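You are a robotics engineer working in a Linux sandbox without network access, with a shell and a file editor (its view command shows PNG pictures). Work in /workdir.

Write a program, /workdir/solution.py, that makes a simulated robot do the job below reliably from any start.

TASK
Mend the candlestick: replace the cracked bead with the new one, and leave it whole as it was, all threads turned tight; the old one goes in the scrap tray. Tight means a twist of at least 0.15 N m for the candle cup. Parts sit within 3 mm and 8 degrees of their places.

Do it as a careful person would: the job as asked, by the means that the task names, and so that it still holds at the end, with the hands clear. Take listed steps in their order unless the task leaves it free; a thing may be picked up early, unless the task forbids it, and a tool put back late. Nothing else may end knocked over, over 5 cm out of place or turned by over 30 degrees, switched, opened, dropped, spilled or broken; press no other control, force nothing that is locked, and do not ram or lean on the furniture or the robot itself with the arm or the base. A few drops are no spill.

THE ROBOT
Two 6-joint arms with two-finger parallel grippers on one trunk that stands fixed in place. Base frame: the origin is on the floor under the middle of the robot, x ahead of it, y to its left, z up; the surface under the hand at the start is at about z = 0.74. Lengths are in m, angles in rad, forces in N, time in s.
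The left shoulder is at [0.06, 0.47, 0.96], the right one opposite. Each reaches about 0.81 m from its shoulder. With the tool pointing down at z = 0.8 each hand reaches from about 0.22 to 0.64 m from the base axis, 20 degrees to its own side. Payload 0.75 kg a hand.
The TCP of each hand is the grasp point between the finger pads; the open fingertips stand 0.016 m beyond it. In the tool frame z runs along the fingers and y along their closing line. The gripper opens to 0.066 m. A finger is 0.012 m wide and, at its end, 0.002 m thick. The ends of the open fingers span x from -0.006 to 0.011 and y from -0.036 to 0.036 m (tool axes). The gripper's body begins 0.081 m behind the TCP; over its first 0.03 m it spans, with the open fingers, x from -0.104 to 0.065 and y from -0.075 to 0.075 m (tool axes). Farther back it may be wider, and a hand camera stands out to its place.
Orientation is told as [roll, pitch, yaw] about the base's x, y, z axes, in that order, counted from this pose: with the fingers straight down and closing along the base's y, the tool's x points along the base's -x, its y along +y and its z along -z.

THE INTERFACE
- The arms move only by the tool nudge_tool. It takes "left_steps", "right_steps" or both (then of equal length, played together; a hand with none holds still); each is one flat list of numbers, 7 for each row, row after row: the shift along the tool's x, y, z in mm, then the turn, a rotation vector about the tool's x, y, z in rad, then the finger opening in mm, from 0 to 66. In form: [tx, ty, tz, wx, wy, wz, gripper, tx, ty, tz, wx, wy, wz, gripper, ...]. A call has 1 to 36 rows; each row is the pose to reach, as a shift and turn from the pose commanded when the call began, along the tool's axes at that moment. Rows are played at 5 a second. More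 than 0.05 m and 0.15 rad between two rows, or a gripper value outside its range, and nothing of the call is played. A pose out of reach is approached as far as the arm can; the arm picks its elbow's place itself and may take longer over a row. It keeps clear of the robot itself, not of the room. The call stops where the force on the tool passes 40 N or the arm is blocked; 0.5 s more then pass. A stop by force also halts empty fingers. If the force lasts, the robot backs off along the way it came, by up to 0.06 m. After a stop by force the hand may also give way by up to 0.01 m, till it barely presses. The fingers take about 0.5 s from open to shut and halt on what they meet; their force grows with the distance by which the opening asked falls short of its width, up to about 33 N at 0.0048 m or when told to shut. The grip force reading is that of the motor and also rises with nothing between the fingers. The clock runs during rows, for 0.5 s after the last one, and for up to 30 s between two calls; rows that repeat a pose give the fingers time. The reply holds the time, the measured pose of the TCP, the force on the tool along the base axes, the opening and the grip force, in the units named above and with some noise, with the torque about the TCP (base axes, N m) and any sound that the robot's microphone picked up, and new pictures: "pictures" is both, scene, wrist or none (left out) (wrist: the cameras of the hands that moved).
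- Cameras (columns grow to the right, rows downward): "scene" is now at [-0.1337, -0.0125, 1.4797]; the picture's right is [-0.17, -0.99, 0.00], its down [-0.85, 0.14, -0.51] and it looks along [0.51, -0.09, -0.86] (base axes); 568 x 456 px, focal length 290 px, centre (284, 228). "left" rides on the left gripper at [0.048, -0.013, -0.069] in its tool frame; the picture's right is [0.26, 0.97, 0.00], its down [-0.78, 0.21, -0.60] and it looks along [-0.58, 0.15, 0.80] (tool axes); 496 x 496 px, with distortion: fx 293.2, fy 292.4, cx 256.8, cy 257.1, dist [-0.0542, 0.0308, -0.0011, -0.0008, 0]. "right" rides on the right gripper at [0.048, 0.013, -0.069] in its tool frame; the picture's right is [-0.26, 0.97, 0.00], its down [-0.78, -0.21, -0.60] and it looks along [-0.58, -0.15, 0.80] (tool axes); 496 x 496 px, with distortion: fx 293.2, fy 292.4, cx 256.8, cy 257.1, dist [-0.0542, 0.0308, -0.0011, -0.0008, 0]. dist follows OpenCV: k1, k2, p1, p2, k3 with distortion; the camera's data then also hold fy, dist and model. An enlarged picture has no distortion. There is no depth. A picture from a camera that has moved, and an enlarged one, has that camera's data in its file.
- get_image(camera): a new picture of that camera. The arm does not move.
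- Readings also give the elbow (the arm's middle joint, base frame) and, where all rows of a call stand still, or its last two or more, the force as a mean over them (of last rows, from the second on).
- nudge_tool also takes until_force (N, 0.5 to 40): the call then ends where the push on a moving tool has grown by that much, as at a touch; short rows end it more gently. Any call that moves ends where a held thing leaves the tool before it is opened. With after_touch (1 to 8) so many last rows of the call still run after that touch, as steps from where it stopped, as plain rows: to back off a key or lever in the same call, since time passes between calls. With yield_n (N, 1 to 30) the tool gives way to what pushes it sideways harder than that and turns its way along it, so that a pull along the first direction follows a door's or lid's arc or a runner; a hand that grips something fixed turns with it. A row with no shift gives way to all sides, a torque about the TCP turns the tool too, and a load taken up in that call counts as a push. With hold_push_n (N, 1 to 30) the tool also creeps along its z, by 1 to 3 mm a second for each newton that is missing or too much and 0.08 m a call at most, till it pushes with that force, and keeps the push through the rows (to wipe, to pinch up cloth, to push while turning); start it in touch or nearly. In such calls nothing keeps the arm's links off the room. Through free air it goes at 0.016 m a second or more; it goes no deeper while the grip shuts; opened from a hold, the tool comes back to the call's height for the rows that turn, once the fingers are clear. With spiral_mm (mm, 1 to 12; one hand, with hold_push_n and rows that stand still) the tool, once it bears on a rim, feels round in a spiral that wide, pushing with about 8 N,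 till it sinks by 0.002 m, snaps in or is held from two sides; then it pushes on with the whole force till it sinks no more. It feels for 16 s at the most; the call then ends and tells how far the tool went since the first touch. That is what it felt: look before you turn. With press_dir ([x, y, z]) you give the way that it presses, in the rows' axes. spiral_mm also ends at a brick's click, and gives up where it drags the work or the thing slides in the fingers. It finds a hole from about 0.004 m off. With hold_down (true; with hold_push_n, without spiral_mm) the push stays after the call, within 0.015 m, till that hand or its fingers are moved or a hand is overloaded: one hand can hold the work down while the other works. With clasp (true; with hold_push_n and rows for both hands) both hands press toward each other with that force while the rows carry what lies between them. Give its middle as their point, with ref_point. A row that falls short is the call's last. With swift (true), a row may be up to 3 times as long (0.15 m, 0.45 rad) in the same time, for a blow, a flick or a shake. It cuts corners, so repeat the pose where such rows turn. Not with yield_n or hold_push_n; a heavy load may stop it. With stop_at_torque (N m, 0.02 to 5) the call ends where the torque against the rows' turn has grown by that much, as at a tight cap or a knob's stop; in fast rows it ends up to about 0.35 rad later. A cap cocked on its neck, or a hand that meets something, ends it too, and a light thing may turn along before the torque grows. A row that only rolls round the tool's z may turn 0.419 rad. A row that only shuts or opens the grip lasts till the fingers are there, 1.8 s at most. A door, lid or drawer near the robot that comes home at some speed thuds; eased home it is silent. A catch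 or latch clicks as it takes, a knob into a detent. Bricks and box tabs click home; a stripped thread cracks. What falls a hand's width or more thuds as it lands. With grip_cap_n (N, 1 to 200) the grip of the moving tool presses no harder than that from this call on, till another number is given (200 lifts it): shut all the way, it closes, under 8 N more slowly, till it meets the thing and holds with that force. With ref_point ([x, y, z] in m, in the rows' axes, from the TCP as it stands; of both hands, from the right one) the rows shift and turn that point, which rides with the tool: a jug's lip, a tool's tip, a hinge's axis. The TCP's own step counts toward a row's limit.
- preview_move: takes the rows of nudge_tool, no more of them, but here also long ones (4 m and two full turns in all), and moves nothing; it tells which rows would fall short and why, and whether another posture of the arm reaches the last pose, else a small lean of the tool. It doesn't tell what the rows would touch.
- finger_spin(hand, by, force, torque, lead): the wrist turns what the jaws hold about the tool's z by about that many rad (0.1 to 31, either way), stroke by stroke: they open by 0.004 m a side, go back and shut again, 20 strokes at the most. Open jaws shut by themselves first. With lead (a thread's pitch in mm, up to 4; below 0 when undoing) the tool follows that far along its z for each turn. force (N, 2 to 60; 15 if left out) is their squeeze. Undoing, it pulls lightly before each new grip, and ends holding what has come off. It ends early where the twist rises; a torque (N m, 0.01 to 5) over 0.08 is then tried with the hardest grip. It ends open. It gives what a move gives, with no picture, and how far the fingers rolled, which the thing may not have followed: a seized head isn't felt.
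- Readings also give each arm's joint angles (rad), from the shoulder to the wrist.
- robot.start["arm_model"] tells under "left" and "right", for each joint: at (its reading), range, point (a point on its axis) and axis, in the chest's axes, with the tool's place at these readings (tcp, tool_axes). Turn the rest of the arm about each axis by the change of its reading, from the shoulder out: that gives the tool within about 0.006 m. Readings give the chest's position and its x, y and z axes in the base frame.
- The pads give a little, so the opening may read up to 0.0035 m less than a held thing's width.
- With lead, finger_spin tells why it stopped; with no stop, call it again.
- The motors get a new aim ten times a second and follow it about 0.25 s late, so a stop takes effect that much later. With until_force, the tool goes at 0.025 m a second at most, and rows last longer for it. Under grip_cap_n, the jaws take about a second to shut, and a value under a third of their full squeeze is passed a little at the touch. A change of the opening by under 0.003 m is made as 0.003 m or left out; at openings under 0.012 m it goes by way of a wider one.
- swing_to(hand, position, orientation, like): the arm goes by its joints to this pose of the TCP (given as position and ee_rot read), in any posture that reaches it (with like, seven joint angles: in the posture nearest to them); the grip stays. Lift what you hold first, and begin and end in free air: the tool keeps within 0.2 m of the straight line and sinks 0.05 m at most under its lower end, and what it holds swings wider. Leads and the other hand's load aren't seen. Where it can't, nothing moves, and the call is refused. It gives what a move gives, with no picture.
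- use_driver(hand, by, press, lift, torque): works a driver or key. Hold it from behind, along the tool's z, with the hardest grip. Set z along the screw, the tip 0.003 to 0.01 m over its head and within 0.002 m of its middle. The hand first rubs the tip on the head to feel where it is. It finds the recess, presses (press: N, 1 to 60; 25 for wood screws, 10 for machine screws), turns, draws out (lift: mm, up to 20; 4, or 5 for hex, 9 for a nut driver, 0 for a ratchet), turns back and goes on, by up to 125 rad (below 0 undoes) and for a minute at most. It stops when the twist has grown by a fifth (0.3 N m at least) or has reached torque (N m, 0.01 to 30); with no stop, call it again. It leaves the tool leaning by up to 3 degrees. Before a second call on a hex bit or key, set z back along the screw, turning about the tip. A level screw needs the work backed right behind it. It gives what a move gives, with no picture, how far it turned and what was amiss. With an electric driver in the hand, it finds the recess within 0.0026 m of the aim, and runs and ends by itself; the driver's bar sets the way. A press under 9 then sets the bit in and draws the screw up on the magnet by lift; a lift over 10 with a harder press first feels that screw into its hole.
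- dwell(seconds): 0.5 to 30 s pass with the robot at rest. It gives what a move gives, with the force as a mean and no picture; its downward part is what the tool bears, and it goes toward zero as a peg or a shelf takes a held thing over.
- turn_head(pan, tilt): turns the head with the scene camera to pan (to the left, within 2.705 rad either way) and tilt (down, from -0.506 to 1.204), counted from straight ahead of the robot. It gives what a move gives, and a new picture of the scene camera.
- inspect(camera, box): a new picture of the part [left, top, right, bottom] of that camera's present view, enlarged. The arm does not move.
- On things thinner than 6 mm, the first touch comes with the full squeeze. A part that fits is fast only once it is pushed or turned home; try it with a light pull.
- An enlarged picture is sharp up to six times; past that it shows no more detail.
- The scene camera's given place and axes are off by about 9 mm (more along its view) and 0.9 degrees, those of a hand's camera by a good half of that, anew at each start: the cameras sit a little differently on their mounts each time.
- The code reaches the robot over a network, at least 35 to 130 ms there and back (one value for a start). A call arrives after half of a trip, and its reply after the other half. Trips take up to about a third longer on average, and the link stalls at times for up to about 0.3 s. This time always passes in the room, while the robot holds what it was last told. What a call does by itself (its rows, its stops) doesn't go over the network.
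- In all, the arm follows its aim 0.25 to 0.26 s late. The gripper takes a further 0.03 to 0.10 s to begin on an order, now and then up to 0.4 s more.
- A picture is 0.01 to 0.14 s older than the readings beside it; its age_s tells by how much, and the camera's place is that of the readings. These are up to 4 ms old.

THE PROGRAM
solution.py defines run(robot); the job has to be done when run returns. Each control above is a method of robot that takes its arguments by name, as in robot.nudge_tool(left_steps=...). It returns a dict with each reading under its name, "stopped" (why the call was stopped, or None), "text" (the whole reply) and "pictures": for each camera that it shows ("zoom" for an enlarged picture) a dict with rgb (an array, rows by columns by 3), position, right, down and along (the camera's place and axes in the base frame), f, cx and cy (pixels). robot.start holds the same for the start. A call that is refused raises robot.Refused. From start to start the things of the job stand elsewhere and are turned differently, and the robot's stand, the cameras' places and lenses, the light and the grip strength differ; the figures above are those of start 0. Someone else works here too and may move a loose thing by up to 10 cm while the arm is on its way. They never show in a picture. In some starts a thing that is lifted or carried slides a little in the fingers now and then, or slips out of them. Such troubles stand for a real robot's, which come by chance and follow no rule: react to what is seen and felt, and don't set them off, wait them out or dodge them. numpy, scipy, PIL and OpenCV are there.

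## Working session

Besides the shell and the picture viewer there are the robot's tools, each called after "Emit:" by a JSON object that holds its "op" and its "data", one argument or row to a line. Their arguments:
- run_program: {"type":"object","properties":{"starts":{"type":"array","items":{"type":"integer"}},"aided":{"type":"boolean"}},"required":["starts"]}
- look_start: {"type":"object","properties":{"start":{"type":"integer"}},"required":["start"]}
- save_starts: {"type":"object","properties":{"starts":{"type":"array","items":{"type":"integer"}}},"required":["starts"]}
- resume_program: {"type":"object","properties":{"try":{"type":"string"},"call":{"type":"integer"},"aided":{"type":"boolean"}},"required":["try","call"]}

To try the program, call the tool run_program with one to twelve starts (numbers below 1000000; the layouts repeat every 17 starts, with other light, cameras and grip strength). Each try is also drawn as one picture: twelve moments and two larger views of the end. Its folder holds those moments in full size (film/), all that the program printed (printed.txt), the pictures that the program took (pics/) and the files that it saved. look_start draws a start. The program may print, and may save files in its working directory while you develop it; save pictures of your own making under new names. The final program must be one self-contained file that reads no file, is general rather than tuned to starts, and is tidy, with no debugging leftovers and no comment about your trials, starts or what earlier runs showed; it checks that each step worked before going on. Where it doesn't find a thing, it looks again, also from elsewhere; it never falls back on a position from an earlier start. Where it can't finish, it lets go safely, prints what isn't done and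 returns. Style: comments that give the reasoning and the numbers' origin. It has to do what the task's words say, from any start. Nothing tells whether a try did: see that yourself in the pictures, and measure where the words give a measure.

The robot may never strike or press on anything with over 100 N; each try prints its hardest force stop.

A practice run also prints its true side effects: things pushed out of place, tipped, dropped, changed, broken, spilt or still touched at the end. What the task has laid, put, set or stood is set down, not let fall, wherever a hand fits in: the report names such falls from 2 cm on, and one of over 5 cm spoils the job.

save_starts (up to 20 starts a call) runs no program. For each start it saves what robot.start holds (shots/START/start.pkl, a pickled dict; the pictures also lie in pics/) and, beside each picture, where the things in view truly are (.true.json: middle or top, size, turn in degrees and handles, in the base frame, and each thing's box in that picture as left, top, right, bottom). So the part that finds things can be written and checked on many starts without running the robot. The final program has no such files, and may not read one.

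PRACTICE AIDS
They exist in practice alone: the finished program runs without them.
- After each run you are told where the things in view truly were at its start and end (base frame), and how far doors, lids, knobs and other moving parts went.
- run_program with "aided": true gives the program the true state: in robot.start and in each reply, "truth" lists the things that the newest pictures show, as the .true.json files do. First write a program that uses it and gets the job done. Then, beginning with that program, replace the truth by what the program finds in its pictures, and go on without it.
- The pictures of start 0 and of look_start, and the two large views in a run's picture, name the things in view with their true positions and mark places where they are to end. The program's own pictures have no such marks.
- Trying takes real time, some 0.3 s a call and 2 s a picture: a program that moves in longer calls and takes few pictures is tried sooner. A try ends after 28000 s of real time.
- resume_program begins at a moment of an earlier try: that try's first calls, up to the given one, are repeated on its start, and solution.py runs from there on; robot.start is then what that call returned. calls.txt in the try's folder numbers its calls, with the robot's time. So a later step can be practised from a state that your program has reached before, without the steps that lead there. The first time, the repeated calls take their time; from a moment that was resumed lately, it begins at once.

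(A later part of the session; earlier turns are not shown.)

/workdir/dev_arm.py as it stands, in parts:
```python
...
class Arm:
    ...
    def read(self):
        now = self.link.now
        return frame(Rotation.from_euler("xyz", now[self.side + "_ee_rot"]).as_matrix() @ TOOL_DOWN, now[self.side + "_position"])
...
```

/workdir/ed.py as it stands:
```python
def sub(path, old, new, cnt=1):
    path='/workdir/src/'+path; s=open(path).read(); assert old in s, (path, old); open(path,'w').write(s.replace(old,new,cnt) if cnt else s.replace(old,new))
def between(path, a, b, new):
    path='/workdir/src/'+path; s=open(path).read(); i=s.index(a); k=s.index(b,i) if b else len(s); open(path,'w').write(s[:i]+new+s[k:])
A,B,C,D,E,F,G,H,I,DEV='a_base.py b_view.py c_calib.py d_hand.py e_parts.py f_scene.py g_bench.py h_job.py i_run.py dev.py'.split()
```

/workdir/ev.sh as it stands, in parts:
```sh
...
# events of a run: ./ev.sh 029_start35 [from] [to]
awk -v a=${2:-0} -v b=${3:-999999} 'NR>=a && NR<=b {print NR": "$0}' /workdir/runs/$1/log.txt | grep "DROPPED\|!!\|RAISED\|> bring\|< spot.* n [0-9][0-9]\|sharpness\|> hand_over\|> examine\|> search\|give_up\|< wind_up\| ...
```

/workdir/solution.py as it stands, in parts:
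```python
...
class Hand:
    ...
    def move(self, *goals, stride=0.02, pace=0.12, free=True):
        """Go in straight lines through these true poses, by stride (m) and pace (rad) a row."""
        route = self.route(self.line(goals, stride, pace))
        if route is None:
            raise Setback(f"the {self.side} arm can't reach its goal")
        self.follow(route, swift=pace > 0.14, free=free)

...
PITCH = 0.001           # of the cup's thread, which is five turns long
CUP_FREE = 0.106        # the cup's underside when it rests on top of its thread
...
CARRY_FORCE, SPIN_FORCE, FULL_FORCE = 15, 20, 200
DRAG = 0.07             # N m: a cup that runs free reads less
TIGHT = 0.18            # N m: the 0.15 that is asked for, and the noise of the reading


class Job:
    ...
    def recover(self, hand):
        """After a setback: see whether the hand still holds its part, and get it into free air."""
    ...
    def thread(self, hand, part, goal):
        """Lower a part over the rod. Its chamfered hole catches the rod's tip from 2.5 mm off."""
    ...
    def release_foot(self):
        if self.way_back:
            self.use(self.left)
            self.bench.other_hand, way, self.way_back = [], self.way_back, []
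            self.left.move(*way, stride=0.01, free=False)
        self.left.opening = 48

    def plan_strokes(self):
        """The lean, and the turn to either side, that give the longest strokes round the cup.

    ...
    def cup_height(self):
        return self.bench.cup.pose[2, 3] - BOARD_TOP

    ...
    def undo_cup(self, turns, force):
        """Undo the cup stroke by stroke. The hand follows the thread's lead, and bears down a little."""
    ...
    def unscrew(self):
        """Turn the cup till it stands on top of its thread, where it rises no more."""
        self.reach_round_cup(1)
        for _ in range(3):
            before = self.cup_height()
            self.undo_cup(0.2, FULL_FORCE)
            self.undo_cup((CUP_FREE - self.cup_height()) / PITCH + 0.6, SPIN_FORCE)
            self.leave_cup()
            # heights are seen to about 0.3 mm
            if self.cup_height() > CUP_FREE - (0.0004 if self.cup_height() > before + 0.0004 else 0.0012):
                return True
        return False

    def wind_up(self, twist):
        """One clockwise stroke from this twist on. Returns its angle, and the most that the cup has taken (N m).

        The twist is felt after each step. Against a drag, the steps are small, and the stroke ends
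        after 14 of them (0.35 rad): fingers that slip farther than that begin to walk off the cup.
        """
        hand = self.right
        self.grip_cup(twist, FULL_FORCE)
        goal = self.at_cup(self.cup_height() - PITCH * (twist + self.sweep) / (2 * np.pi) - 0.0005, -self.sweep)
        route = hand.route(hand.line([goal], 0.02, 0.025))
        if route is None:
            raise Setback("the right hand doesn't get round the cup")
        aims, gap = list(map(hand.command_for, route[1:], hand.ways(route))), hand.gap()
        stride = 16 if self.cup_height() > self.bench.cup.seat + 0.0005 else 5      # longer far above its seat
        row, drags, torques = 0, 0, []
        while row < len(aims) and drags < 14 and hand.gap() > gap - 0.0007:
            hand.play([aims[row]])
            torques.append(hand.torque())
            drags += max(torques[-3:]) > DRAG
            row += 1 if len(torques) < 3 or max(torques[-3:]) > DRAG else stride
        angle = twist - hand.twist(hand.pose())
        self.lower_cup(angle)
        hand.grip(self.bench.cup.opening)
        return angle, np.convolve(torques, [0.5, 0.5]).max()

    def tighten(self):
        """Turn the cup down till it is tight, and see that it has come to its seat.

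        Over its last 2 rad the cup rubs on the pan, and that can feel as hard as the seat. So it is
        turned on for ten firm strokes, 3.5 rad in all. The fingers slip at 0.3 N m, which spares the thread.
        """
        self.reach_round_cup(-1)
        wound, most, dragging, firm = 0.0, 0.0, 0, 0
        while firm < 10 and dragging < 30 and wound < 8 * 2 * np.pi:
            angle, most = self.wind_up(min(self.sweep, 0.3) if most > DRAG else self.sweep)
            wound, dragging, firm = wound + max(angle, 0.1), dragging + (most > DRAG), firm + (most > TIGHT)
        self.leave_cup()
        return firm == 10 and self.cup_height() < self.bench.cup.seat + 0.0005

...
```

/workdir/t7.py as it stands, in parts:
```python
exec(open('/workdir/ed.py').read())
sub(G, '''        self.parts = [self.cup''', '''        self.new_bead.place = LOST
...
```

Emit:
{"op": "run_program", "data": {
  "starts": [51,54,58,67],
  "aided": true
}}

```text
start 51: the program ran to its end; ended at 1120 s after 738 calls; force stops 0; side effects: none; picture: runs/042_start51/film.png
truly, at the start (base frame, m): silver stem middle [0.48, -0.048, 0.791], turned -90.0 degrees; gilt collar middle [0.48, -0.048, 0.81], turned -90.0 degrees; new bead middle [0.475, 0.061, 0.765], turned -132.0 degrees; drip pan middle [0.48, -0.048, 0.855], turned -90.0 degrees; candle cup middle [0.48, -0.048, 0.873], turned -90.0 degrees; cracked bead middle [0.48, -0.048, 0.828], turned -90.0 degrees; candle scrap top [0.54, -0.228, 0.756], turned -90.0 degrees; candlestick foot middle [0.48, -0.048, 0.808], turned -90.0 degrees; repair board middle [0.48, -0.048, 0.75], turned -90.0 degrees; scrap tray middle [0.54, -0.228, 0.766], turned -90.0 degrees
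truly, at the end (base frame, m): silver stem middle [0.482, -0.051, 0.791], turned -95.0 degrees; gilt collar middle [0.482, -0.051, 0.81], turned -97.0 degrees; new bead middle [0.482, -0.051, 0.828], turned 164.0 degrees; gilt collar middle [0.482, -0.052, 0.845], turned -100.0 degrees; drip pan middle [0.482, -0.052, 0.855], turned -101.0 degrees; candle cup middle [0.482, -0.051, 0.873], turned 88.0 degrees; cracked bead middle [0.541, -0.23, 0.769], turned -125.0 degrees; candle scrap top [0.541, -0.23, 0.756], turned -90.0 degrees; scrap tray middle [0.541, -0.23, 0.766], turned -90.0 degrees
The candlestick is mended, and the cracked bead lies in the scrap tray.

start 54: the program ran to its end; ended at 1188 s after 730 calls; force stops 0; side effects: none; picture: runs/042_start54/film.png
truly, at the start (base frame, m): silver stem middle [0.48, -0.048, 0.791], turned -90.0 degrees; gilt collar middle [0.48, -0.048, 0.81], turned -90.0 degrees; new bead middle [0.486, 0.093, 0.765], turned 168.0 degrees; drip pan middle [0.48, -0.048, 0.855], turned -90.0 degrees; candle cup middle [0.48, -0.048, 0.873], turned -90.0 degrees; cracked bead middle [0.48, -0.048, 0.828], turned -90.0 degrees; candle scrap top [0.54, -0.228, 0.756], turned -90.0 degrees; scrap tray middle [0.54, -0.228, 0.766], turned -90.0 degrees; candlestick foot middle [0.48, -0.048, 0.808], turned -90.0 degrees; repair board middle [0.48, -0.048, 0.75], turned -90.0 degrees
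truly, at the end (base frame, m): silver stem middle [0.478, -0.05, 0.791], turned -101.0 degrees; gilt collar middle [0.478, -0.05, 0.81], turned -102.0 degrees; new bead middle [0.479, -0.05, 0.828], turned 100.0 degrees; gilt collar middle [0.479, -0.05, 0.845], turned -105.0 degrees; drip pan middle [0.479, -0.05, 0.855], turned -177.0 degrees; candle cup middle [0.478, -0.05, 0.873], turned -47.0 degrees; cracked bead middle [0.539, -0.229, 0.769], turned -126.0 degrees; candle scrap top [0.538, -0.229, 0.756], turned -90.0 degrees; scrap tray middle [0.538, -0.229, 0.766], turned -90.0 degrees
The candlestick is mended, and the cracked bead lies in the scrap tray.

start 58: the program ran to its end; ended at 851 s after 576 calls; force stops 0; side effects: none; picture: runs/042_start58/film.png
truly, at the start (base frame, m): silver stem middle [0.33, -0.098, 0.791], turned -90.0 degrees; gilt collar middle [0.33, -0.098, 0.81], turned -90.0 degrees; new bead middle [0.418, 0.018, 0.765], turned 95.0 degrees; drip pan middle [0.33, -0.098, 0.855], turned -90.0 degrees; candle cup middle [0.33, -0.098, 0.873], turned -90.0 degrees; cracked bead middle [0.33, -0.098, 0.828], turned -90.0 degrees; candle scrap top [0.39, -0.278, 0.756], turned -90.0 degrees; candlestick foot middle [0.33, -0.098, 0.808], turned -90.0 degrees; repair board middle [0.33, -0.098, 0.75], turned -90.0 degrees; scrap tray middle [0.39, -0.278, 0.766], turned -90.0 degrees; candlestick leaflet middle [0.681, -0.019, 0.873], turned -85.0 degrees
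truly, at the end (base frame, m): silver stem middle [0.329, -0.096, 0.791], turned -100.0 degrees; gilt collar middle [0.329, -0.097, 0.81], turned -101.0 degrees; new bead middle [0.329, -0.097, 0.828], turned 82.0 degrees; drip pan middle [0.329, -0.097, 0.855], turned -107.0 degrees; candle cup middle [0.329, -0.096, 0.873], turned 42.0 degrees; cracked bead middle [0.39, -0.277, 0.769], turned -144.0 degrees; candle scrap top [0.39, -0.277, 0.756], turned -90.0 degrees; scrap tray middle [0.39, -0.277, 0.766], turned -90.0 degrees; candlestick foot middle [0.329, -0.096, 0.808], turned -99.0 degrees; repair board middle [0.33, -0.097, 0.75], turned -90.0 degrees; nail brush middle [0.662, 0.6, 0.917], turned -90.0 degrees
The candlestick is mended, and the cracked bead lies in the scrap tray.

start 67: the program ran to its end; ended at 842 s after 591 calls; force stops 0; side effects: none; picture: runs/042_start67/film.png
truly, at the start (base frame, m): silver stem middle [0.38, -0.148, 0.791], turned -90.0 degrees; gilt collar middle [0.38, -0.148, 0.81], turned -90.0 degrees; new bead middle [0.355, 0.049, 0.765], turned -90.0 degrees; drip pan middle [0.38, -0.148, 0.855], turned -90.0 degrees; candle cup middle [0.38, -0.148, 0.873], turned -90.0 degrees; cracked bead middle [0.38, -0.148, 0.828], turned -90.0 degrees; candle scrap top [0.44, -0.328, 0.756], turned -90.0 degrees; candlestick foot middle [0.38, -0.148, 0.808], turned -90.0 degrees; repair board middle [0.38, -0.148, 0.75], turned -90.0 degrees; scrap tray middle [0.44, -0.328, 0.766], turned -90.0 degrees
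truly, at the end (base frame, m): silver stem middle [0.378, -0.146, 0.791], turned -97.0 degrees; gilt collar middle [0.378, -0.146, 0.81], turned -98.0 degrees; new bead middle [0.378, -0.146, 0.828], turned -100.0 degrees; gilt collar middle [0.378, -0.147, 0.845], turned -119.0 degrees; drip pan middle [0.378, -0.146, 0.855], turned -120.0 degrees; candle cup middle [0.378, -0.146, 0.873], turned 106.0 degrees; cracked bead middle [0.436, -0.325, 0.769], turned -143.0 degrees; candle scrap top [0.439, -0.326, 0.756], turned -90.0 degrees; scrap tray middle [0.439, -0.326, 0.766], turned -90.0 degrees; candlestick foot middle [0.378, -0.146, 0.808], turned -96.0 degrees; repair board middle [0.379, -0.146, 0.75], turned -90.0 degrees; nail brush middle [0.712, 0.55, 0.917], turned -90.0 degrees
The candlestick is mended, and the cracked bead lies in the scrap tray.
```

```bash
cd /workdir; for d in runs/042_*; do echo "== $d $(grep END $d/log.txt)"; grep "wind_up\|!!\|RAISED" $d/log.txt | grep -v "< \(travel\|thread\|put\|pick\|set_down\|let_go\|play\|move\) RAISED" | sed 's/  */ /g; s/; the commanded.*//' | cut -c1-120 | awk '/most 0.0[0-6]/{n++; next} {print}'; done
```

```text
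== runs/042_start51 END 738 1120.1 real 3252 cpu 78
 < wind_up 1.2 by 2.05 most -0.00 cup 225->108 n 8 
 < wind_up 1.2 by 2.07 most -0.01 cup 347->230 n 8 
 < wind_up 1.2 by 2.07 most -0.00 cup 229->112 n 8 
 < wind_up 1.2 by 2.08 most -0.04 cup 352->235 n 8 
 < wind_up 1.2 by 1.35 most 0.10 cup 306->231 n 23 1 8 2 -7 5 -0 -6 5 -4 7 6 2 13 8 7 7 9 0 11 8
 < wind_up 0.3 by 0.32 most 0.19 cup 231->222 n 14 14 16 11 13 18 12 8 15 15 10 11 24 13 24
 < wind_up 0.3 by 0.31 most 0.26 cup 222->212 n 14 15 25 26 20 19 23 24 21 22 19 24 25 22 22
 < wind_up 0.3 by 0.32 most 0.18 cup 212->206 n 14 11 11 12 12 14 10 17 19 13 19 12 21 15 16
 < wind_up 0.3 by 0.34 most 0.21 cup 206->202 n 15 6 16 22 21 16 22 21 15 17 17 19 13 17 22 20
 < wind_up 0.3 by 0.36 most 0.22 cup 202->199 n 15 4 15 14 13 14 14 13 20 23 21 17 16 11 12 11
 < wind_up 0.3 by 0.36 most 0.21 cup 199->195 n 15 6 15 9 11 11 14 15 21 18 20 18 20 21 13 9
 < wind_up 0.3 by 0.31 most 0.24 cup 195->193 n 14 7 22 15 16 18 17 17 16 16 17 24 24 21 24
 < wind_up 0.3 by 0.32 most 0.20 cup 193->192 n 14 10 21 18 14 15 11 11 11 7 15 14 16 17 23
 < wind_up 0.3 by 0.32 most 0.24 cup 192->191 n 14 16 21 26 21 19 13 17 16 9 15 17 17 12 19
 < wind_up 0.3 by 0.32 most 0.22 cup 191->190 n 14 9 14 22 22 22 14 11 14 8 2 6 9 9 12
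 < wind_up 0.3 by 0.33 most 0.27 cup 190->189 n 14 8 18 26 24 30 20 13 10 17 19 19 16 15 18
== runs/042_start54 END 730 1188.3 real 3335 cpu 101
 < wind_up 1.2 by 2.06 most -0.00 cup 285->168 n 8 
 < wind_up 1.2 by 2.07 most -0.00 cup 167->50 n 8 
 < wind_up 1.2 by 2.05 most -0.01 cup 289->173 n 8 
 < wind_up 1.2 by 2.07 most -0.03 cup 174->58 n 8 
 < wind_up 1.2 by 2.05 most -0.02 cup 296->181 n 8 
 < wind_up 1.2 by 1.39 most 0.23 cup 246->174 n 24 3 3 5 2 2 6 8 6 4 16 7 15 20 23 22 21 3 3 14 8
 < wind_up 0.3 by 0.32 most 0.31 cup 174->163 n 14 10 18 17 24 16 19 7 17 19 25 29 33 28 23
 < wind_up 0.3 by 0.34 most 0.28 cup 164->157 n 15 5 19 10 8 19 21 23 19 24 30 26 24 26 23 27
 < wind_up 0.3 by 0.34 most 0.30 cup 156->145 n 15 4 20 12 23 21 23 22 24 22 24 26 24 28 28 32
 < wind_up 0.3 by 0.31 most 0.35 cup 145->141 n 14 13 17 26 23 25 25 27 27 27 36 34 21 33 31
 < wind_up 0.3 by 0.31 most 0.30 cup 141->140 n 14 11 21 28 23 25 22 18 16 21 19 22 21 32 27
 < wind_up 0.3 by 0.31 most 0.35 cup 139->138 n 14 14 24 33 36 32 30 28 30 28 21 25 26 22 25
 < wind_up 0.3 by 0.31 most 0.33 cup 138->136 n 14 10 26 27 31 34 32 32 31 29 34 26 23 22 25
 < wind_up 0.3 by 0.32 most 0.32 cup 136->133 n 14 9 23 19 22 26 26 34 26 34 30 29 29 25 23
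 < wind_up 0.3 by 0.31 most 0.34 cup 133->131 n 14 10 13 18 17 16 17 23 27 32 30 36 31 30 29
== runs/042_start58 END 576 851.2 real 2277 cpu 61
 < wind_up 2.4 by 0.31 most 0.34 cup 193->178 n 14 14 21 21 23 25 17 14 11 11 17 31 34 35 20
 < wind_up 0.3 by 0.31 most 0.33 cup 178->167 n 14 12 25 20 28 24 25 30 12 16 23 22 29 37 27
 < wind_up 0.3 by 0.31 most 0.31 cup 166->164 n 14 12 30 26 18 30 32 24 23 17 14 17 18 19 29
 < wind_up 0.3 by 0.32 most 0.36 cup 164->162 n 14 15 36 33 29 36 36 31 25 23 20 18 14 19 18
 < wind_up 0.3 by 0.33 most 0.33 cup 161->160 n 14 14 25 32 29 32 29 31 35 26 27 24 24 23 15
 < wind_up 0.3 by 0.31 most 0.43 cup 160->158 n 14 17 24 28 32 38 40 44 42 42 45 40 36 31 32
 < wind_up 0.3 by 0.31 most 0.37 cup 158->157 n 14 13 18 25 20 26 24 24 26 34 36 38 31 33 28
 < wind_up 0.3 by 0.29 most 0.45 cup 157->153 n 14 16 36 25 22 27 23 35 39 40 34 43 38 43 48
 < wind_up 0.3 by 0.32 most 0.31 cup 153->150 n 14 16 29 30 32 29 19 22 23 25 21 29 30 29 26
 < wind_up 0.3 by 0.32 most 0.32 cup 150->149 n 14 13 25 33 30 34 29 33 27 20 24 20 24 25 29
== runs/042_start67 END 591 842.1 real 2257 cpu 56
 < wind_up 2.4 by 3.35 most 0.19 cup 166->339 n 40 3 4 2 -1 3 2 8 6 9 14 11 16 14 10 16 15 15 16 21 17
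 < wind_up 0.3 by 1.00 most 0.17 cup 338->285 n 21 2 4 6 4 4 5 7 9 11 10 9 10 17 12 16 13 14 18 15 18
 < wind_up 0.3 by 0.45 most 0.16 cup 284->267 n 15 8 8 8 9 9 4 5 6 17 15 9 7 14 14 17
 < wind_up 0.3 by 0.32 most 0.19 cup 266->255 n 14 10 6 4 12 14 17 17 21 16 14 14 20 14 21
 < wind_up 0.3 by 0.31 most 0.25 cup 255->246 n 14 12 13 15 14 18 17 16 21 25 25 22 18 20 23
 < wind_up 0.3 by 0.31 most 0.34 cup 245->243 n 14 17 31 35 32 33 27 21 32 17 14 15 16 21 25
 < wind_up 0.3 by 0.32 most 0.29 cup 243->241 n 14 15 25 27 22 27 30 22 18 22 21 16 15 15 16
 < wind_up 0.3 by 0.30 most 0.31 cup 241->231 n 14 13 23 27 24 24 26 25 29 28 26 31 30 32 30
 < wind_up 0.3 by 0.31 most 0.29 cup 231->228 n 14 16 24 24 22 23 20 17 11 15 21 23 24 29 29
 < wind_up 0.3 by 0.31 most 0.25 cup 228->227 n 14 16 20 23 21 20 27 23 22 20 16 15 21 22 23
 < wind_up 0.3 by 0.32 most 0.24 cup 227->226 n 14 18 17 16 18 24 23 25 18 19 20 11 13 16 25
 < wind_up 0.3 by 0.32 most 0.23 cup 226->226 n 14 12 17 18 16 26 20 25 21 20 19 17 13 14 17
```

```bash
cd /workdir; cat > t8.py <<'E'
exec(open('/workdir/ed.py').read())
sub(H, '''TIGHT = 0.18            # N m: the 0.15 that is asked for, and the noise of the reading
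''', '''TIGHT = 0.18            # N m: the 0.15 that is asked for, and the noise of the reading
PLENTY = 0.35           # N m: over twice that, so any more would only strain the thread
''')
sub(H, '''            drags += max(torques[-3:]) > DRAG
''', '''            if torques[-1] > PLENTY:
                break
            drags += max(torques[-3:]) > DRAG
''')
sub(H, "The fingers slip at 0.3 N m, which spares the thread.", "At the seat the fingers slip, at about 0.3 N m.")
sub(H, '''            self.undo_cup(0.2, FULL_FORCE)
            self.undo_cup((CUP_FREE - self.cup_height()) / PITCH + 0.6, SPIN_FORCE)
''', '''            self.undo_cup(0.2, FULL_FORCE)
            # spare turns do no harm, and the pressed foot makes the height uncertain by one pitch
            self.undo_cup((CUP_FREE - self.cup_height()) / PITCH + 1.5, SPIN_FORCE)
''')
sub(H, '''            self.left.move(*way, stride=0.01, free=False)
''', '''            try:
                self.left.move(*way, stride=0.01, free=False)
            except Setback:
                self.recover(self.left)
''')
E
python3 t8.py; timeout 500 python3 dry.py 7 2>&1 | cut -c1-100 | tail -3; cat src/[a-z]_*.py > solution.py; python3 -m py_compile solution.py; awk 'length>120' solution.py | wc -l; wc -l solution.py; grep -n "print\|open(\|truth" solution.py; sed -n '/def wind_up/,/# The whole job/p' solution.py; python3 - <<'E'
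import ast,re
s=open('/workdir/solution.py').read(); t=ast.parse(s)
names=[n.name for n in ast.walk(t) if isinstance(n,(ast.FunctionDef,ast.ClassDef))]+[x.id for n in t.body if isinstance(n,ast.Assign) for tt in n.targets for x in ast.walk(tt) if isinstance(x,ast.Name)]
print([n for n in set(names) if len(re.findall(r'\b'+n+r'\b',s))<2])
attrs={x.attr for x in ast.walk(t) if isinstance(x,ast.Attribute) and isinstance(x.ctx,ast.Store)}
loads={x.attr for x in ast.walk(t) if isinstance(x,ast.Attribute) and isinstance(x.ctx,ast.Load)}
print(attrs-loads)
E
```

```text
7 ok t=402 calls=157 cpu=20 <[ 0.9  0.8  1.6  1.4  0.5 -0.4]> [0.0 2.4] cancup:r-0.0 dripan:r-0.0 up
0
1991 solution.py
346:    The readings differ from the truth by an offset in each joint, by joints that give under the
1988:        print("The candlestick is mended, and the cracked bead lies in the scrap tray.")
1991:        print(f"Stopped, because {reason}. Not done: {'; '.join(job.left_undone()) or 'the last check'}.")
    def wind_up(self, twist):
        """One clockwise stroke from this twist on. Returns its angle, and the most that the cup has taken (N m).

        The twist is felt after each step. Against a drag, the steps are small, and the stroke ends
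        after 14 of them (0.35 rad): fingers that slip farther than that begin to walk off the cup.
        """
        hand = self.right
        self.grip_cup(twist, FULL_FORCE)
        goal = self.at_cup(self.cup_height() - PITCH * (twist + self.sweep) / (2 * np.pi) - 0.0005, -self.sweep)
        route = hand.route(hand.line([goal], 0.02, 0.025))
        if route is None:
            raise Setback("the right hand doesn't get round the cup")
        aims, gap = list(map(hand.command_for, route[1:], hand.ways(route))), hand.gap()
        stride = 16 if self.cup_height() > self.bench.cup.seat + 0.0005 else 5      # longer far above its seat
        row, drags, torques = 0, 0, []
        while row < len(aims) and drags < 14 and hand.gap() > gap - 0.0007:
            hand.play([aims[row]])
            torques.append(hand.torque())
            if torques[-1] > PLENTY:
                break
            drags += max(torques[-3:]) > DRAG
            row += 1 if len(torques) < 3 or max(torques[-3:]) > DRAG else stride
        angle = twist - hand.twist(hand.pose())
        self.lower_cup(angle)
        hand.grip(self.bench.cup.opening)
        return angle, np.convolve(torques, [0.5, 0.5]).max()

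    def tighten(self):
        """Turn the cup down till it is tight, and see that it has come to its seat.

        Over its last 2 rad the cup rubs on the pan, and that can feel as hard as the seat. So it is
        turned on for ten firm strokes, 3.5 rad in all. At the seat the fingers slip, at about 0.3 N m.
        """
        self.reach_round_cup(-1)
        wound, most, dragging, firm = 0.0, 0.0, 0, 0
        while firm < 10 and dragging < 30 and wound < 8 * 2 * np.pi:
            angle, most = self.wind_up(min(self.sweep, 0.3) if most > DRAG else self.sweep)
            wound, dragging, firm = wound + max(angle, 0.1), dragging + (most > DRAG), firm + (most > TIGHT)
        self.leave_cup()
        return firm == 10 and self.cup_height() < self.bench.cup.seat + 0.0005

    # The whole job
['run', 'any_edge']
set()
```

```bash
cd /workdir; python3 - <<'E'
exec(open('/workdir/ed.py').read())
between(B, "def any_edge", "def find_edges", "")
E
cat src/[a-z]_*.py > solution.py; python3 -m py_compile solution.py; grep -c any_edge solution.py; cp solution.py final_a.py; rm -rf src_v8; cp -r src src_v8
```

```text
0
```

Emit:
{"op": "run_program", "data": {
  "starts": [102,205,412,515,618,721,928,1239]
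}}

```text
start 102: the program ran to its end; ended at 1208 s after 786 calls; force stops 0; side effects: none; picture: runs/043_start102/film.png
truly, at the start (base frame, m): silver stem middle [0.48, -0.048, 0.791], turned -90.0 degrees; gilt collar middle [0.48, -0.048, 0.81], turned -90.0 degrees; new bead middle [0.475, 0.061, 0.765], turned -132.0 degrees; drip pan middle [0.48, -0.048, 0.855], turned -90.0 degrees; candle cup middle [0.48, -0.048, 0.873], turned -90.0 degrees; cracked bead middle [0.48, -0.048, 0.828], turned -90.0 degrees; candle scrap top [0.54, -0.228, 0.756], turned -90.0 degrees; scrap tray middle [0.54, -0.228, 0.766], turned -90.0 degrees; candlestick foot middle [0.48, -0.048, 0.808], turned -90.0 degrees; repair board middle [0.48, -0.048, 0.75], turned -90.0 degrees
truly, at the end (base frame, m): silver stem middle [0.479, -0.048, 0.791], turned -98.0 degrees; gilt collar middle [0.479, -0.048, 0.81], turned -100.0 degrees; new bead middle [0.479, -0.048, 0.828], turned 163.0 degrees; gilt collar middle [0.479, -0.048, 0.845], turned -102.0 degrees; drip pan middle [0.479, -0.049, 0.855], turned -103.0 degrees; candle cup middle [0.479, -0.048, 0.873], turned 127.0 degrees; cracked bead middle [0.541, -0.227, 0.769], turned -126.0 degrees; candle scrap top [0.539, -0.227, 0.756], turned -90.0 degrees; scrap tray middle [0.539, -0.227, 0.766], turned -90.0 degrees
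The candlestick is mended, and the cracked bead lies in the scrap tray.

start 205: the program ran to its end; ended at 861 s after 581 calls; force stops 0; side effects: none; picture: runs/043_start205/film.png
truly, at the start (base frame, m): silver stem middle [0.38, -0.048, 0.791], turned -90.0 degrees; gilt collar middle [0.38, -0.048, 0.81], turned -90.0 degrees; new bead middle [0.388, 0.09, 0.765], turned 30.0 degrees; drip pan middle [0.38, -0.048, 0.855], turned -90.0 degrees; candle cup middle [0.38, -0.048, 0.873], turned -90.0 degrees; cracked bead middle [0.38, -0.048, 0.828], turned -90.0 degrees; candle scrap top [0.44, -0.228, 0.756], turned -90.0 degrees; candlestick foot middle [0.38, -0.048, 0.808], turned -90.0 degrees; repair board middle [0.38, -0.048, 0.75], turned -90.0 degrees; scrap tray middle [0.44, -0.228, 0.766], turned -90.0 degrees
truly, at the end (base frame, m): silver stem middle [0.379, -0.05, 0.791], turned -96.0 degrees; gilt collar middle [0.379, -0.05, 0.81], turned -97.0 degrees; new bead middle [0.38, -0.05, 0.828], turned -13.0 degrees; gilt collar middle [0.38, -0.05, 0.845], turned -99.0 degrees; drip pan middle [0.38, -0.05, 0.855], turned -100.0 degrees; candle cup middle [0.379, -0.05, 0.873], turned -40.0 degrees; cracked bead middle [0.44, -0.229, 0.769], turned -145.0 degrees; candle scrap top [0.439, -0.229, 0.756], turned -90.0 degrees; scrap tray middle [0.439, -0.229, 0.766], turned -90.0 degrees; candlestick foot middle [0.379, -0.05, 0.808], turned -95.0 degrees; repair board middle [0.379, -0.049, 0.75], turned -90.0 degrees
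The candlestick is mended, and the cracked bead lies in the scrap tray.

start 412: the program ran to its end; ended at 931 s after 619 calls; force stops 0; side effects: none; picture: runs/043_start412/film.png
truly, at the start (base frame, m): silver stem middle [0.38, -0.098, 0.791], turned -90.0 degrees; gilt collar middle [0.38, -0.098, 0.81], turned -90.0 degrees; new bead middle [0.413, -0.009, 0.765], turned -179.0 degrees; drip pan middle [0.38, -0.098, 0.855], turned -90.0 degrees; candle cup middle [0.38, -0.098, 0.873], turned -90.0 degrees; cracked bead middle [0.38, -0.098, 0.828], turned -90.0 degrees; candle scrap top [0.44, -0.278, 0.756], turned -90.0 degrees; candlestick foot middle [0.38, -0.098, 0.808], turned -90.0 degrees; repair board middle [0.38, -0.098, 0.75], turned -90.0 degrees; scrap tray middle [0.44, -0.278, 0.766], turned -90.0 degrees; candlestick leaflet middle [0.723, -0.015, 0.873], turned -75.0 degrees
truly, at the end (base frame, m): silver stem middle [0.379, -0.097, 0.791], turned -98.0 degrees; gilt collar middle [0.379, -0.098, 0.81], turned -99.0 degrees; new bead middle [0.379, -0.098, 0.828], turned -170.0 degrees; gilt collar middle [0.379, -0.098, 0.845], turned -101.0 degrees; drip pan middle [0.379, -0.098, 0.855], turned -84.0 degrees; candle cup middle [0.379, -0.097, 0.873], turned -35.0 degrees; cracked bead middle [0.441, -0.274, 0.769], turned -144.0 degrees; candle scrap top [0.439, -0.276, 0.756], turned -90.0 degrees; scrap tray middle [0.439, -0.276, 0.766], turned -90.0 degrees; candlestick foot middle [0.379, -0.097, 0.808], turned -98.0 degrees; repair board middle [0.379, -0.096, 0.75], turned -90.0 degrees
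The candlestick is mended, and the cracked bead lies in the scrap tray.

start 515: the program ran to its end; ended at 1129 s after 679 calls; force stops 0; side effects: none; picture: runs/043_start515/film.png
truly, at the start (base frame, m): silver stem middle [0.43, -0.048, 0.791], turned -90.0 degrees; gilt collar middle [0.43, -0.048, 0.81], turned -90.0 degrees; new bead middle [0.401, 0.081, 0.765], turned -102.0 degrees; drip pan middle [0.43, -0.048, 0.855], turned -90.0 degrees; candle cup middle [0.43, -0.048, 0.873], turned -90.0 degrees; cracked bead middle [0.43, -0.048, 0.828], turned -90.0 degrees; candle scrap top [0.49, -0.228, 0.756], turned -90.0 degrees; scrap tray middle [0.49, -0.228, 0.766], turned -90.0 degrees; candlestick foot middle [0.43, -0.048, 0.808], turned -90.0 degrees; repair board middle [0.43, -0.048, 0.75], turned -90.0 degrees
truly, at the end (base frame, m): silver stem middle [0.429, -0.048, 0.791], turned -100.0 degrees; gilt collar middle [0.429, -0.048, 0.81], turned -102.0 degrees; new bead middle [0.429, -0.048, 0.828], turned -78.0 degrees; gilt collar middle [0.429, -0.048, 0.845], turned -106.0 degrees; drip pan middle [0.429, -0.048, 0.855], turned -162.0 degrees; candle cup middle [0.429, -0.048, 0.873], turned -180.0 degrees; cracked bead middle [0.49, -0.227, 0.769], turned -144.0 degrees; candle scrap top [0.49, -0.228, 0.756], turned -90.0 degrees; scrap tray middle [0.49, -0.228, 0.766], turned -90.0 degrees; candlestick foot middle [0.429, -0.048, 0.808], turned -99.0 degrees
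The candlestick is mended, and the cracked bead lies in the scrap tray.

start 618: the program ran to its end; ended at 908 s after 584 calls; force stops 0; side effects: none; picture: runs/043_start618/film.png
truly, at the start (base frame, m): silver stem middle [0.48, -0.098, 0.791], turned -90.0 degrees; gilt collar middle [0.48, -0.098, 0.81], turned -90.0 degrees; new bead middle [0.538, 0.005, 0.765], turned -144.0 degrees; drip pan middle [0.48, -0.098, 0.855], turned -90.0 degrees; candle cup middle [0.48, -0.098, 0.873], turned -90.0 degrees; cracked bead middle [0.48, -0.098, 0.828], turned -90.0 degrees; candle scrap top [0.54, -0.278, 0.756], turned -90.0 degrees; candlestick foot middle [0.48, -0.098, 0.808], turned -90.0 degrees; repair board middle [0.48, -0.098, 0.75], turned -90.0 degrees; scrap tray middle [0.54, -0.278, 0.766], turned -90.0 degrees
truly, at the end (base frame, m): silver stem middle [0.481, -0.101, 0.791], turned -101.0 degrees; gilt collar middle [0.481, -0.101, 0.81], turned -102.0 degrees; new bead middle [0.481, -0.101, 0.828], turned 166.0 degrees; gilt collar middle [0.481, -0.101, 0.845], turned -106.0 degrees; drip pan middle [0.48, -0.101, 0.855], turned -107.0 degrees; candle cup middle [0.481, -0.1, 0.873], turned 44.0 degrees; cracked bead middle [0.54, -0.278, 0.769], turned -126.0 degrees; candle scrap top [0.54, -0.279, 0.756], turned -90.0 degrees; scrap tray middle [0.54, -0.279, 0.766], turned -90.0 degrees; candlestick foot middle [0.481, -0.1, 0.808], turned -100.0 degrees; repair board middle [0.481, -0.099, 0.75], turned -90.0 degrees
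The candlestick is mended, and the cracked bead lies in the scrap tray.

start 721: the program ran to its end; ended at 877 s after 600 calls; force stops 0; side effects: none; picture: runs/043_start721/film.png
truly, at the start (base frame, m): silver stem middle [0.33, -0.098, 0.791], turned -90.0 degrees; gilt collar middle [0.33, -0.098, 0.81], turned -90.0 degrees; new bead middle [0.418, 0.018, 0.765], turned 95.0 degrees; drip pan middle [0.33, -0.098, 0.855], turned -90.0 degrees; candle cup middle [0.33, -0.098, 0.873], turned -90.0 degrees; cracked bead middle [0.33, -0.098, 0.828], turned -90.0 degrees; candle scrap top [0.39, -0.278, 0.756], turned -90.0 degrees; scrap tray middle [0.39, -0.278, 0.766], turned -90.0 degrees; candlestick foot middle [0.33, -0.098, 0.808], turned -90.0 degrees; repair board middle [0.33, -0.098, 0.75], turned -90.0 degrees; candlestick leaflet middle [0.681, -0.018, 0.873], turned -85.0 degrees
truly, at the end (base frame, m): silver stem middle [0.329, -0.097, 0.791], turned -98.0 degrees; gilt collar middle [0.329, -0.097, 0.81], turned -99.0 degrees; new bead middle [0.329, -0.097, 0.828], turned 85.0 degrees; drip pan middle [0.328, -0.097, 0.855], turned -102.0 degrees; candle cup middle [0.329, -0.097, 0.873], turned -30.0 degrees; cracked bead middle [0.387, -0.278, 0.769], turned -145.0 degrees; candle scrap top [0.39, -0.277, 0.756], turned -90.0 degrees; scrap tray middle [0.39, -0.277, 0.766], turned -90.0 degrees; candlestick foot middle [0.329, -0.097, 0.808], turned -97.0 degrees; repair board middle [0.33, -0.097, 0.75], turned -90.0 degrees; nail brush middle [0.662, 0.6, 0.917], turned -90.0 degrees
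The candlestick is mended, and the cracked bead lies in the scrap tray.

start 928: the program ran to its end; ended at 834 s after 412 calls; force stops 6, the hardest at 50 N; side effects: candle knop is still touched; picture: runs/043_start928/film.png
truly, at the start (base frame, m): silver stem middle [0.43, -0.048, 0.791], turned -90.0 degrees; gilt collar middle [0.43, -0.048, 0.81], turned -90.0 degrees; new bead middle [0.544, 0.083, 0.765], turned 160.0 degrees; drip pan middle [0.43, -0.048, 0.855], turned -90.0 degrees; candle cup middle [0.43, -0.048, 0.873], turned -90.0 degrees; cracked bead middle [0.43, -0.048, 0.828], turned -90.0 degrees; candle scrap top [0.49, -0.228, 0.756], turned -90.0 degrees; candlestick foot middle [0.43, -0.048, 0.808], turned -90.0 degrees; repair board middle [0.43, -0.048, 0.75], turned -90.0 degrees; scrap tray middle [0.49, -0.228, 0.766], turned -90.0 degrees
truly, at the end (base frame, m): silver stem middle [0.431, -0.05, 0.791], turned -89.0 degrees; gilt collar middle [0.432, -0.05, 0.81], turned -89.0 degrees; new bead middle [0.281, -0.391, 0.959], turned -144.0 degrees; gilt collar middle [0.335, -0.115, 0.756], turned -72.0 degrees; drip pan middle [0.371, -0.259, 0.757], turned -107.0 degrees; candle cup middle [0.377, -0.171, 0.771], turned -77.0 degrees; cracked bead middle [0.489, -0.229, 0.769], turned -143.0 degrees; candle scrap top [0.49, -0.229, 0.756], turned -90.0 degrees; scrap tray middle [0.49, -0.229, 0.766], turned -90.0 degrees; candlestick foot middle [0.431, -0.05, 0.808], turned -89.0 degrees; repair board middle [0.43, -0.049, 0.75], turned -90.0 degrees
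Stopped, because the new bead doesn't get on the rod: the right arm stopped short (None). Not done: the candle cup isn't on the rod; the drip pan isn't on the rod; the upper collar isn't on the rod; the new bead isn't on the rod; the cup isn't turned tight.

start 1239: the program ran to its end; ended at 1278 s after 797 calls; force stops 0; side effects: none; picture: runs/043_start1239/film.png
truly, at the start (base frame, m): silver stem middle [0.48, -0.048, 0.791], turned -90.0 degrees; gilt collar middle [0.48, -0.048, 0.81], turned -90.0 degrees; new bead middle [0.519, 0.15, 0.765], turned 60.0 degrees; drip pan middle [0.48, -0.048, 0.855], turned -90.0 degrees; candle cup middle [0.48, -0.048, 0.873], turned -90.0 degrees; cracked bead middle [0.48, -0.048, 0.828], turned -90.0 degrees; candle scrap top [0.54, -0.228, 0.756], turned -90.0 degrees; scrap tray middle [0.54, -0.228, 0.766], turned -90.0 degrees; candlestick foot middle [0.48, -0.048, 0.808], turned -90.0 degrees; repair board middle [0.48, -0.048, 0.75], turned -90.0 degrees
truly, at the end (base frame, m): silver stem middle [0.48, -0.05, 0.791], turned -95.0 degrees; gilt collar middle [0.481, -0.05, 0.81], turned -97.0 degrees; new bead middle [0.481, -0.051, 0.828], turned 68.0 degrees; gilt collar middle [0.481, -0.051, 0.845], turned -83.0 degrees; drip pan middle [0.481, -0.051, 0.855], turned -11.0 degrees; candle cup middle [0.481, -0.05, 0.873], turned -79.0 degrees; cracked bead middle [0.543, -0.229, 0.769], turned -125.0 degrees; candle scrap top [0.54, -0.229, 0.756], turned -90.0 degrees; scrap tray middle [0.54, -0.229, 0.766], turned -90.0 degrees
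The candlestick is mended, and the cracked bead lies in the scrap tray.
```

View /workdir/runs/043_start928/film.png

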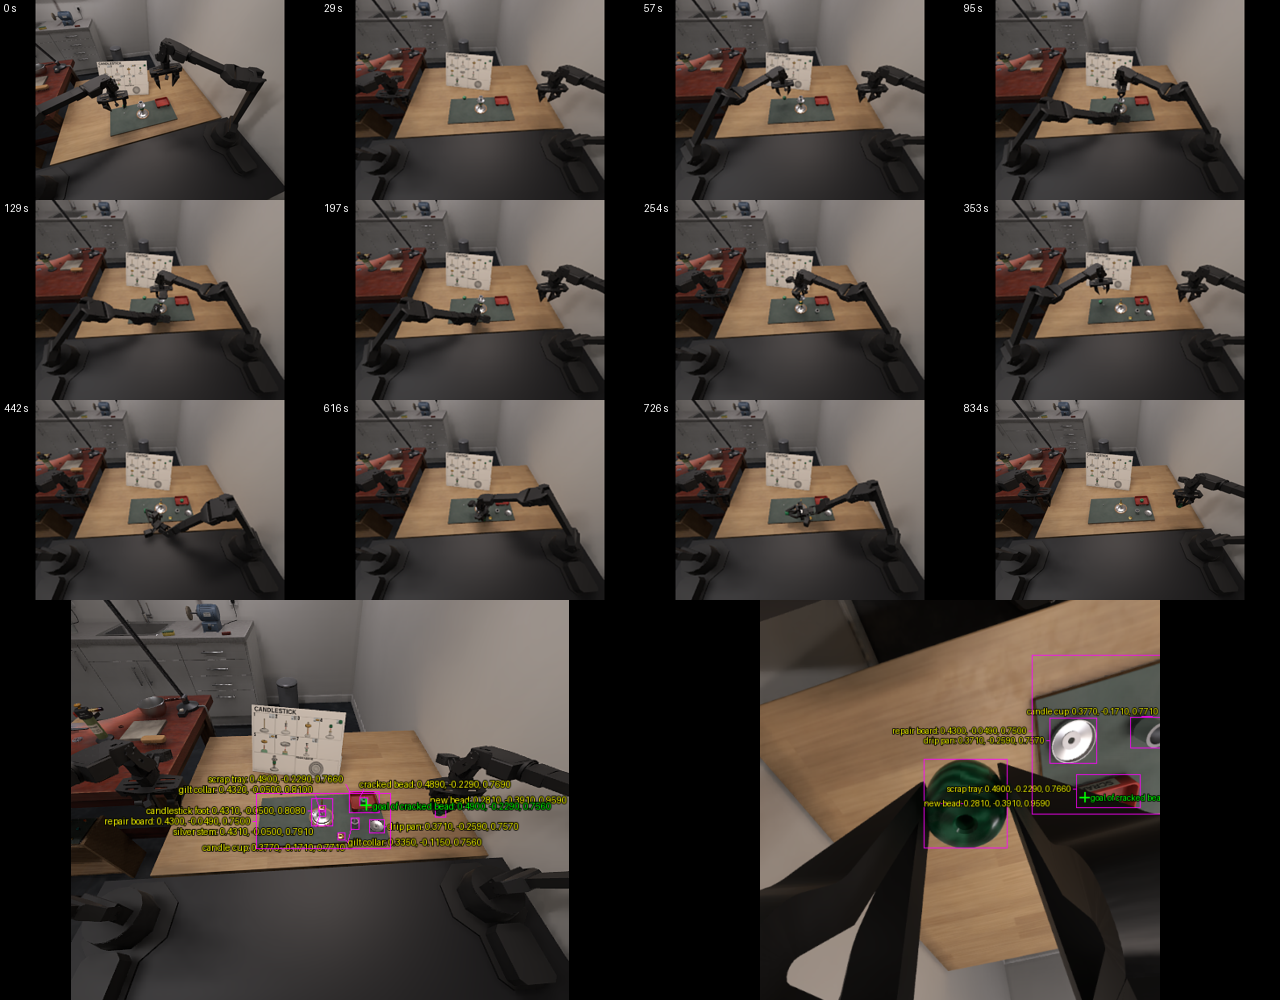

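```bash
cd /workdir; ls runs/043_start928; ls runs/043_start928/pics | wc -l; head -3 runs/043_start928/calls.txt | cut -c1-250; grep -n -i "stop" runs/043_start928/calls.txt | cut -c1-250 | head -20; ls runs/043_start928/pics | tail -60 | tr '\n' ' '
```

```text
calls.txt
film
film.png
pics
printed.txt
solution.py
220
1 1.8 s swing_to
2 3.0 s nudge_tool
3 4.8 s swing_to
298_right.json 298_right.png 308_right.json 308_right.png 319_right.json 319_right.png 321_right.json 321_right.png 331_right.json 331_right.png 336_right.json 336_right.png 337_zoom.json 337_zoom.png 338_zoom.json 338_zoom.png 341_right.json 341_right.png 358_right.json 358_right.png 370_right.json 370_right.png 373_right.json 373_right.png 375_left.json 375_left.png 383_right.json 383_right.png 386_right.json 386_right.png 393_right.json 393_right.png 396_right.json 396_right.png 398_left.json 398_left.png 406_right.json 406_right.png 409_right.json 409_right.png 411_left.json 411_left.png 418_right.json 418_right.png 422_right.json 422_right.png 426_right.json 426_right.png 431_right.json 431_right.png 435_right.json 435_right.png 439_right.json 439_right.png 443_right.json 443_right.png 447_right.json 447_right.png 451_right.json 451_right.png 
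```

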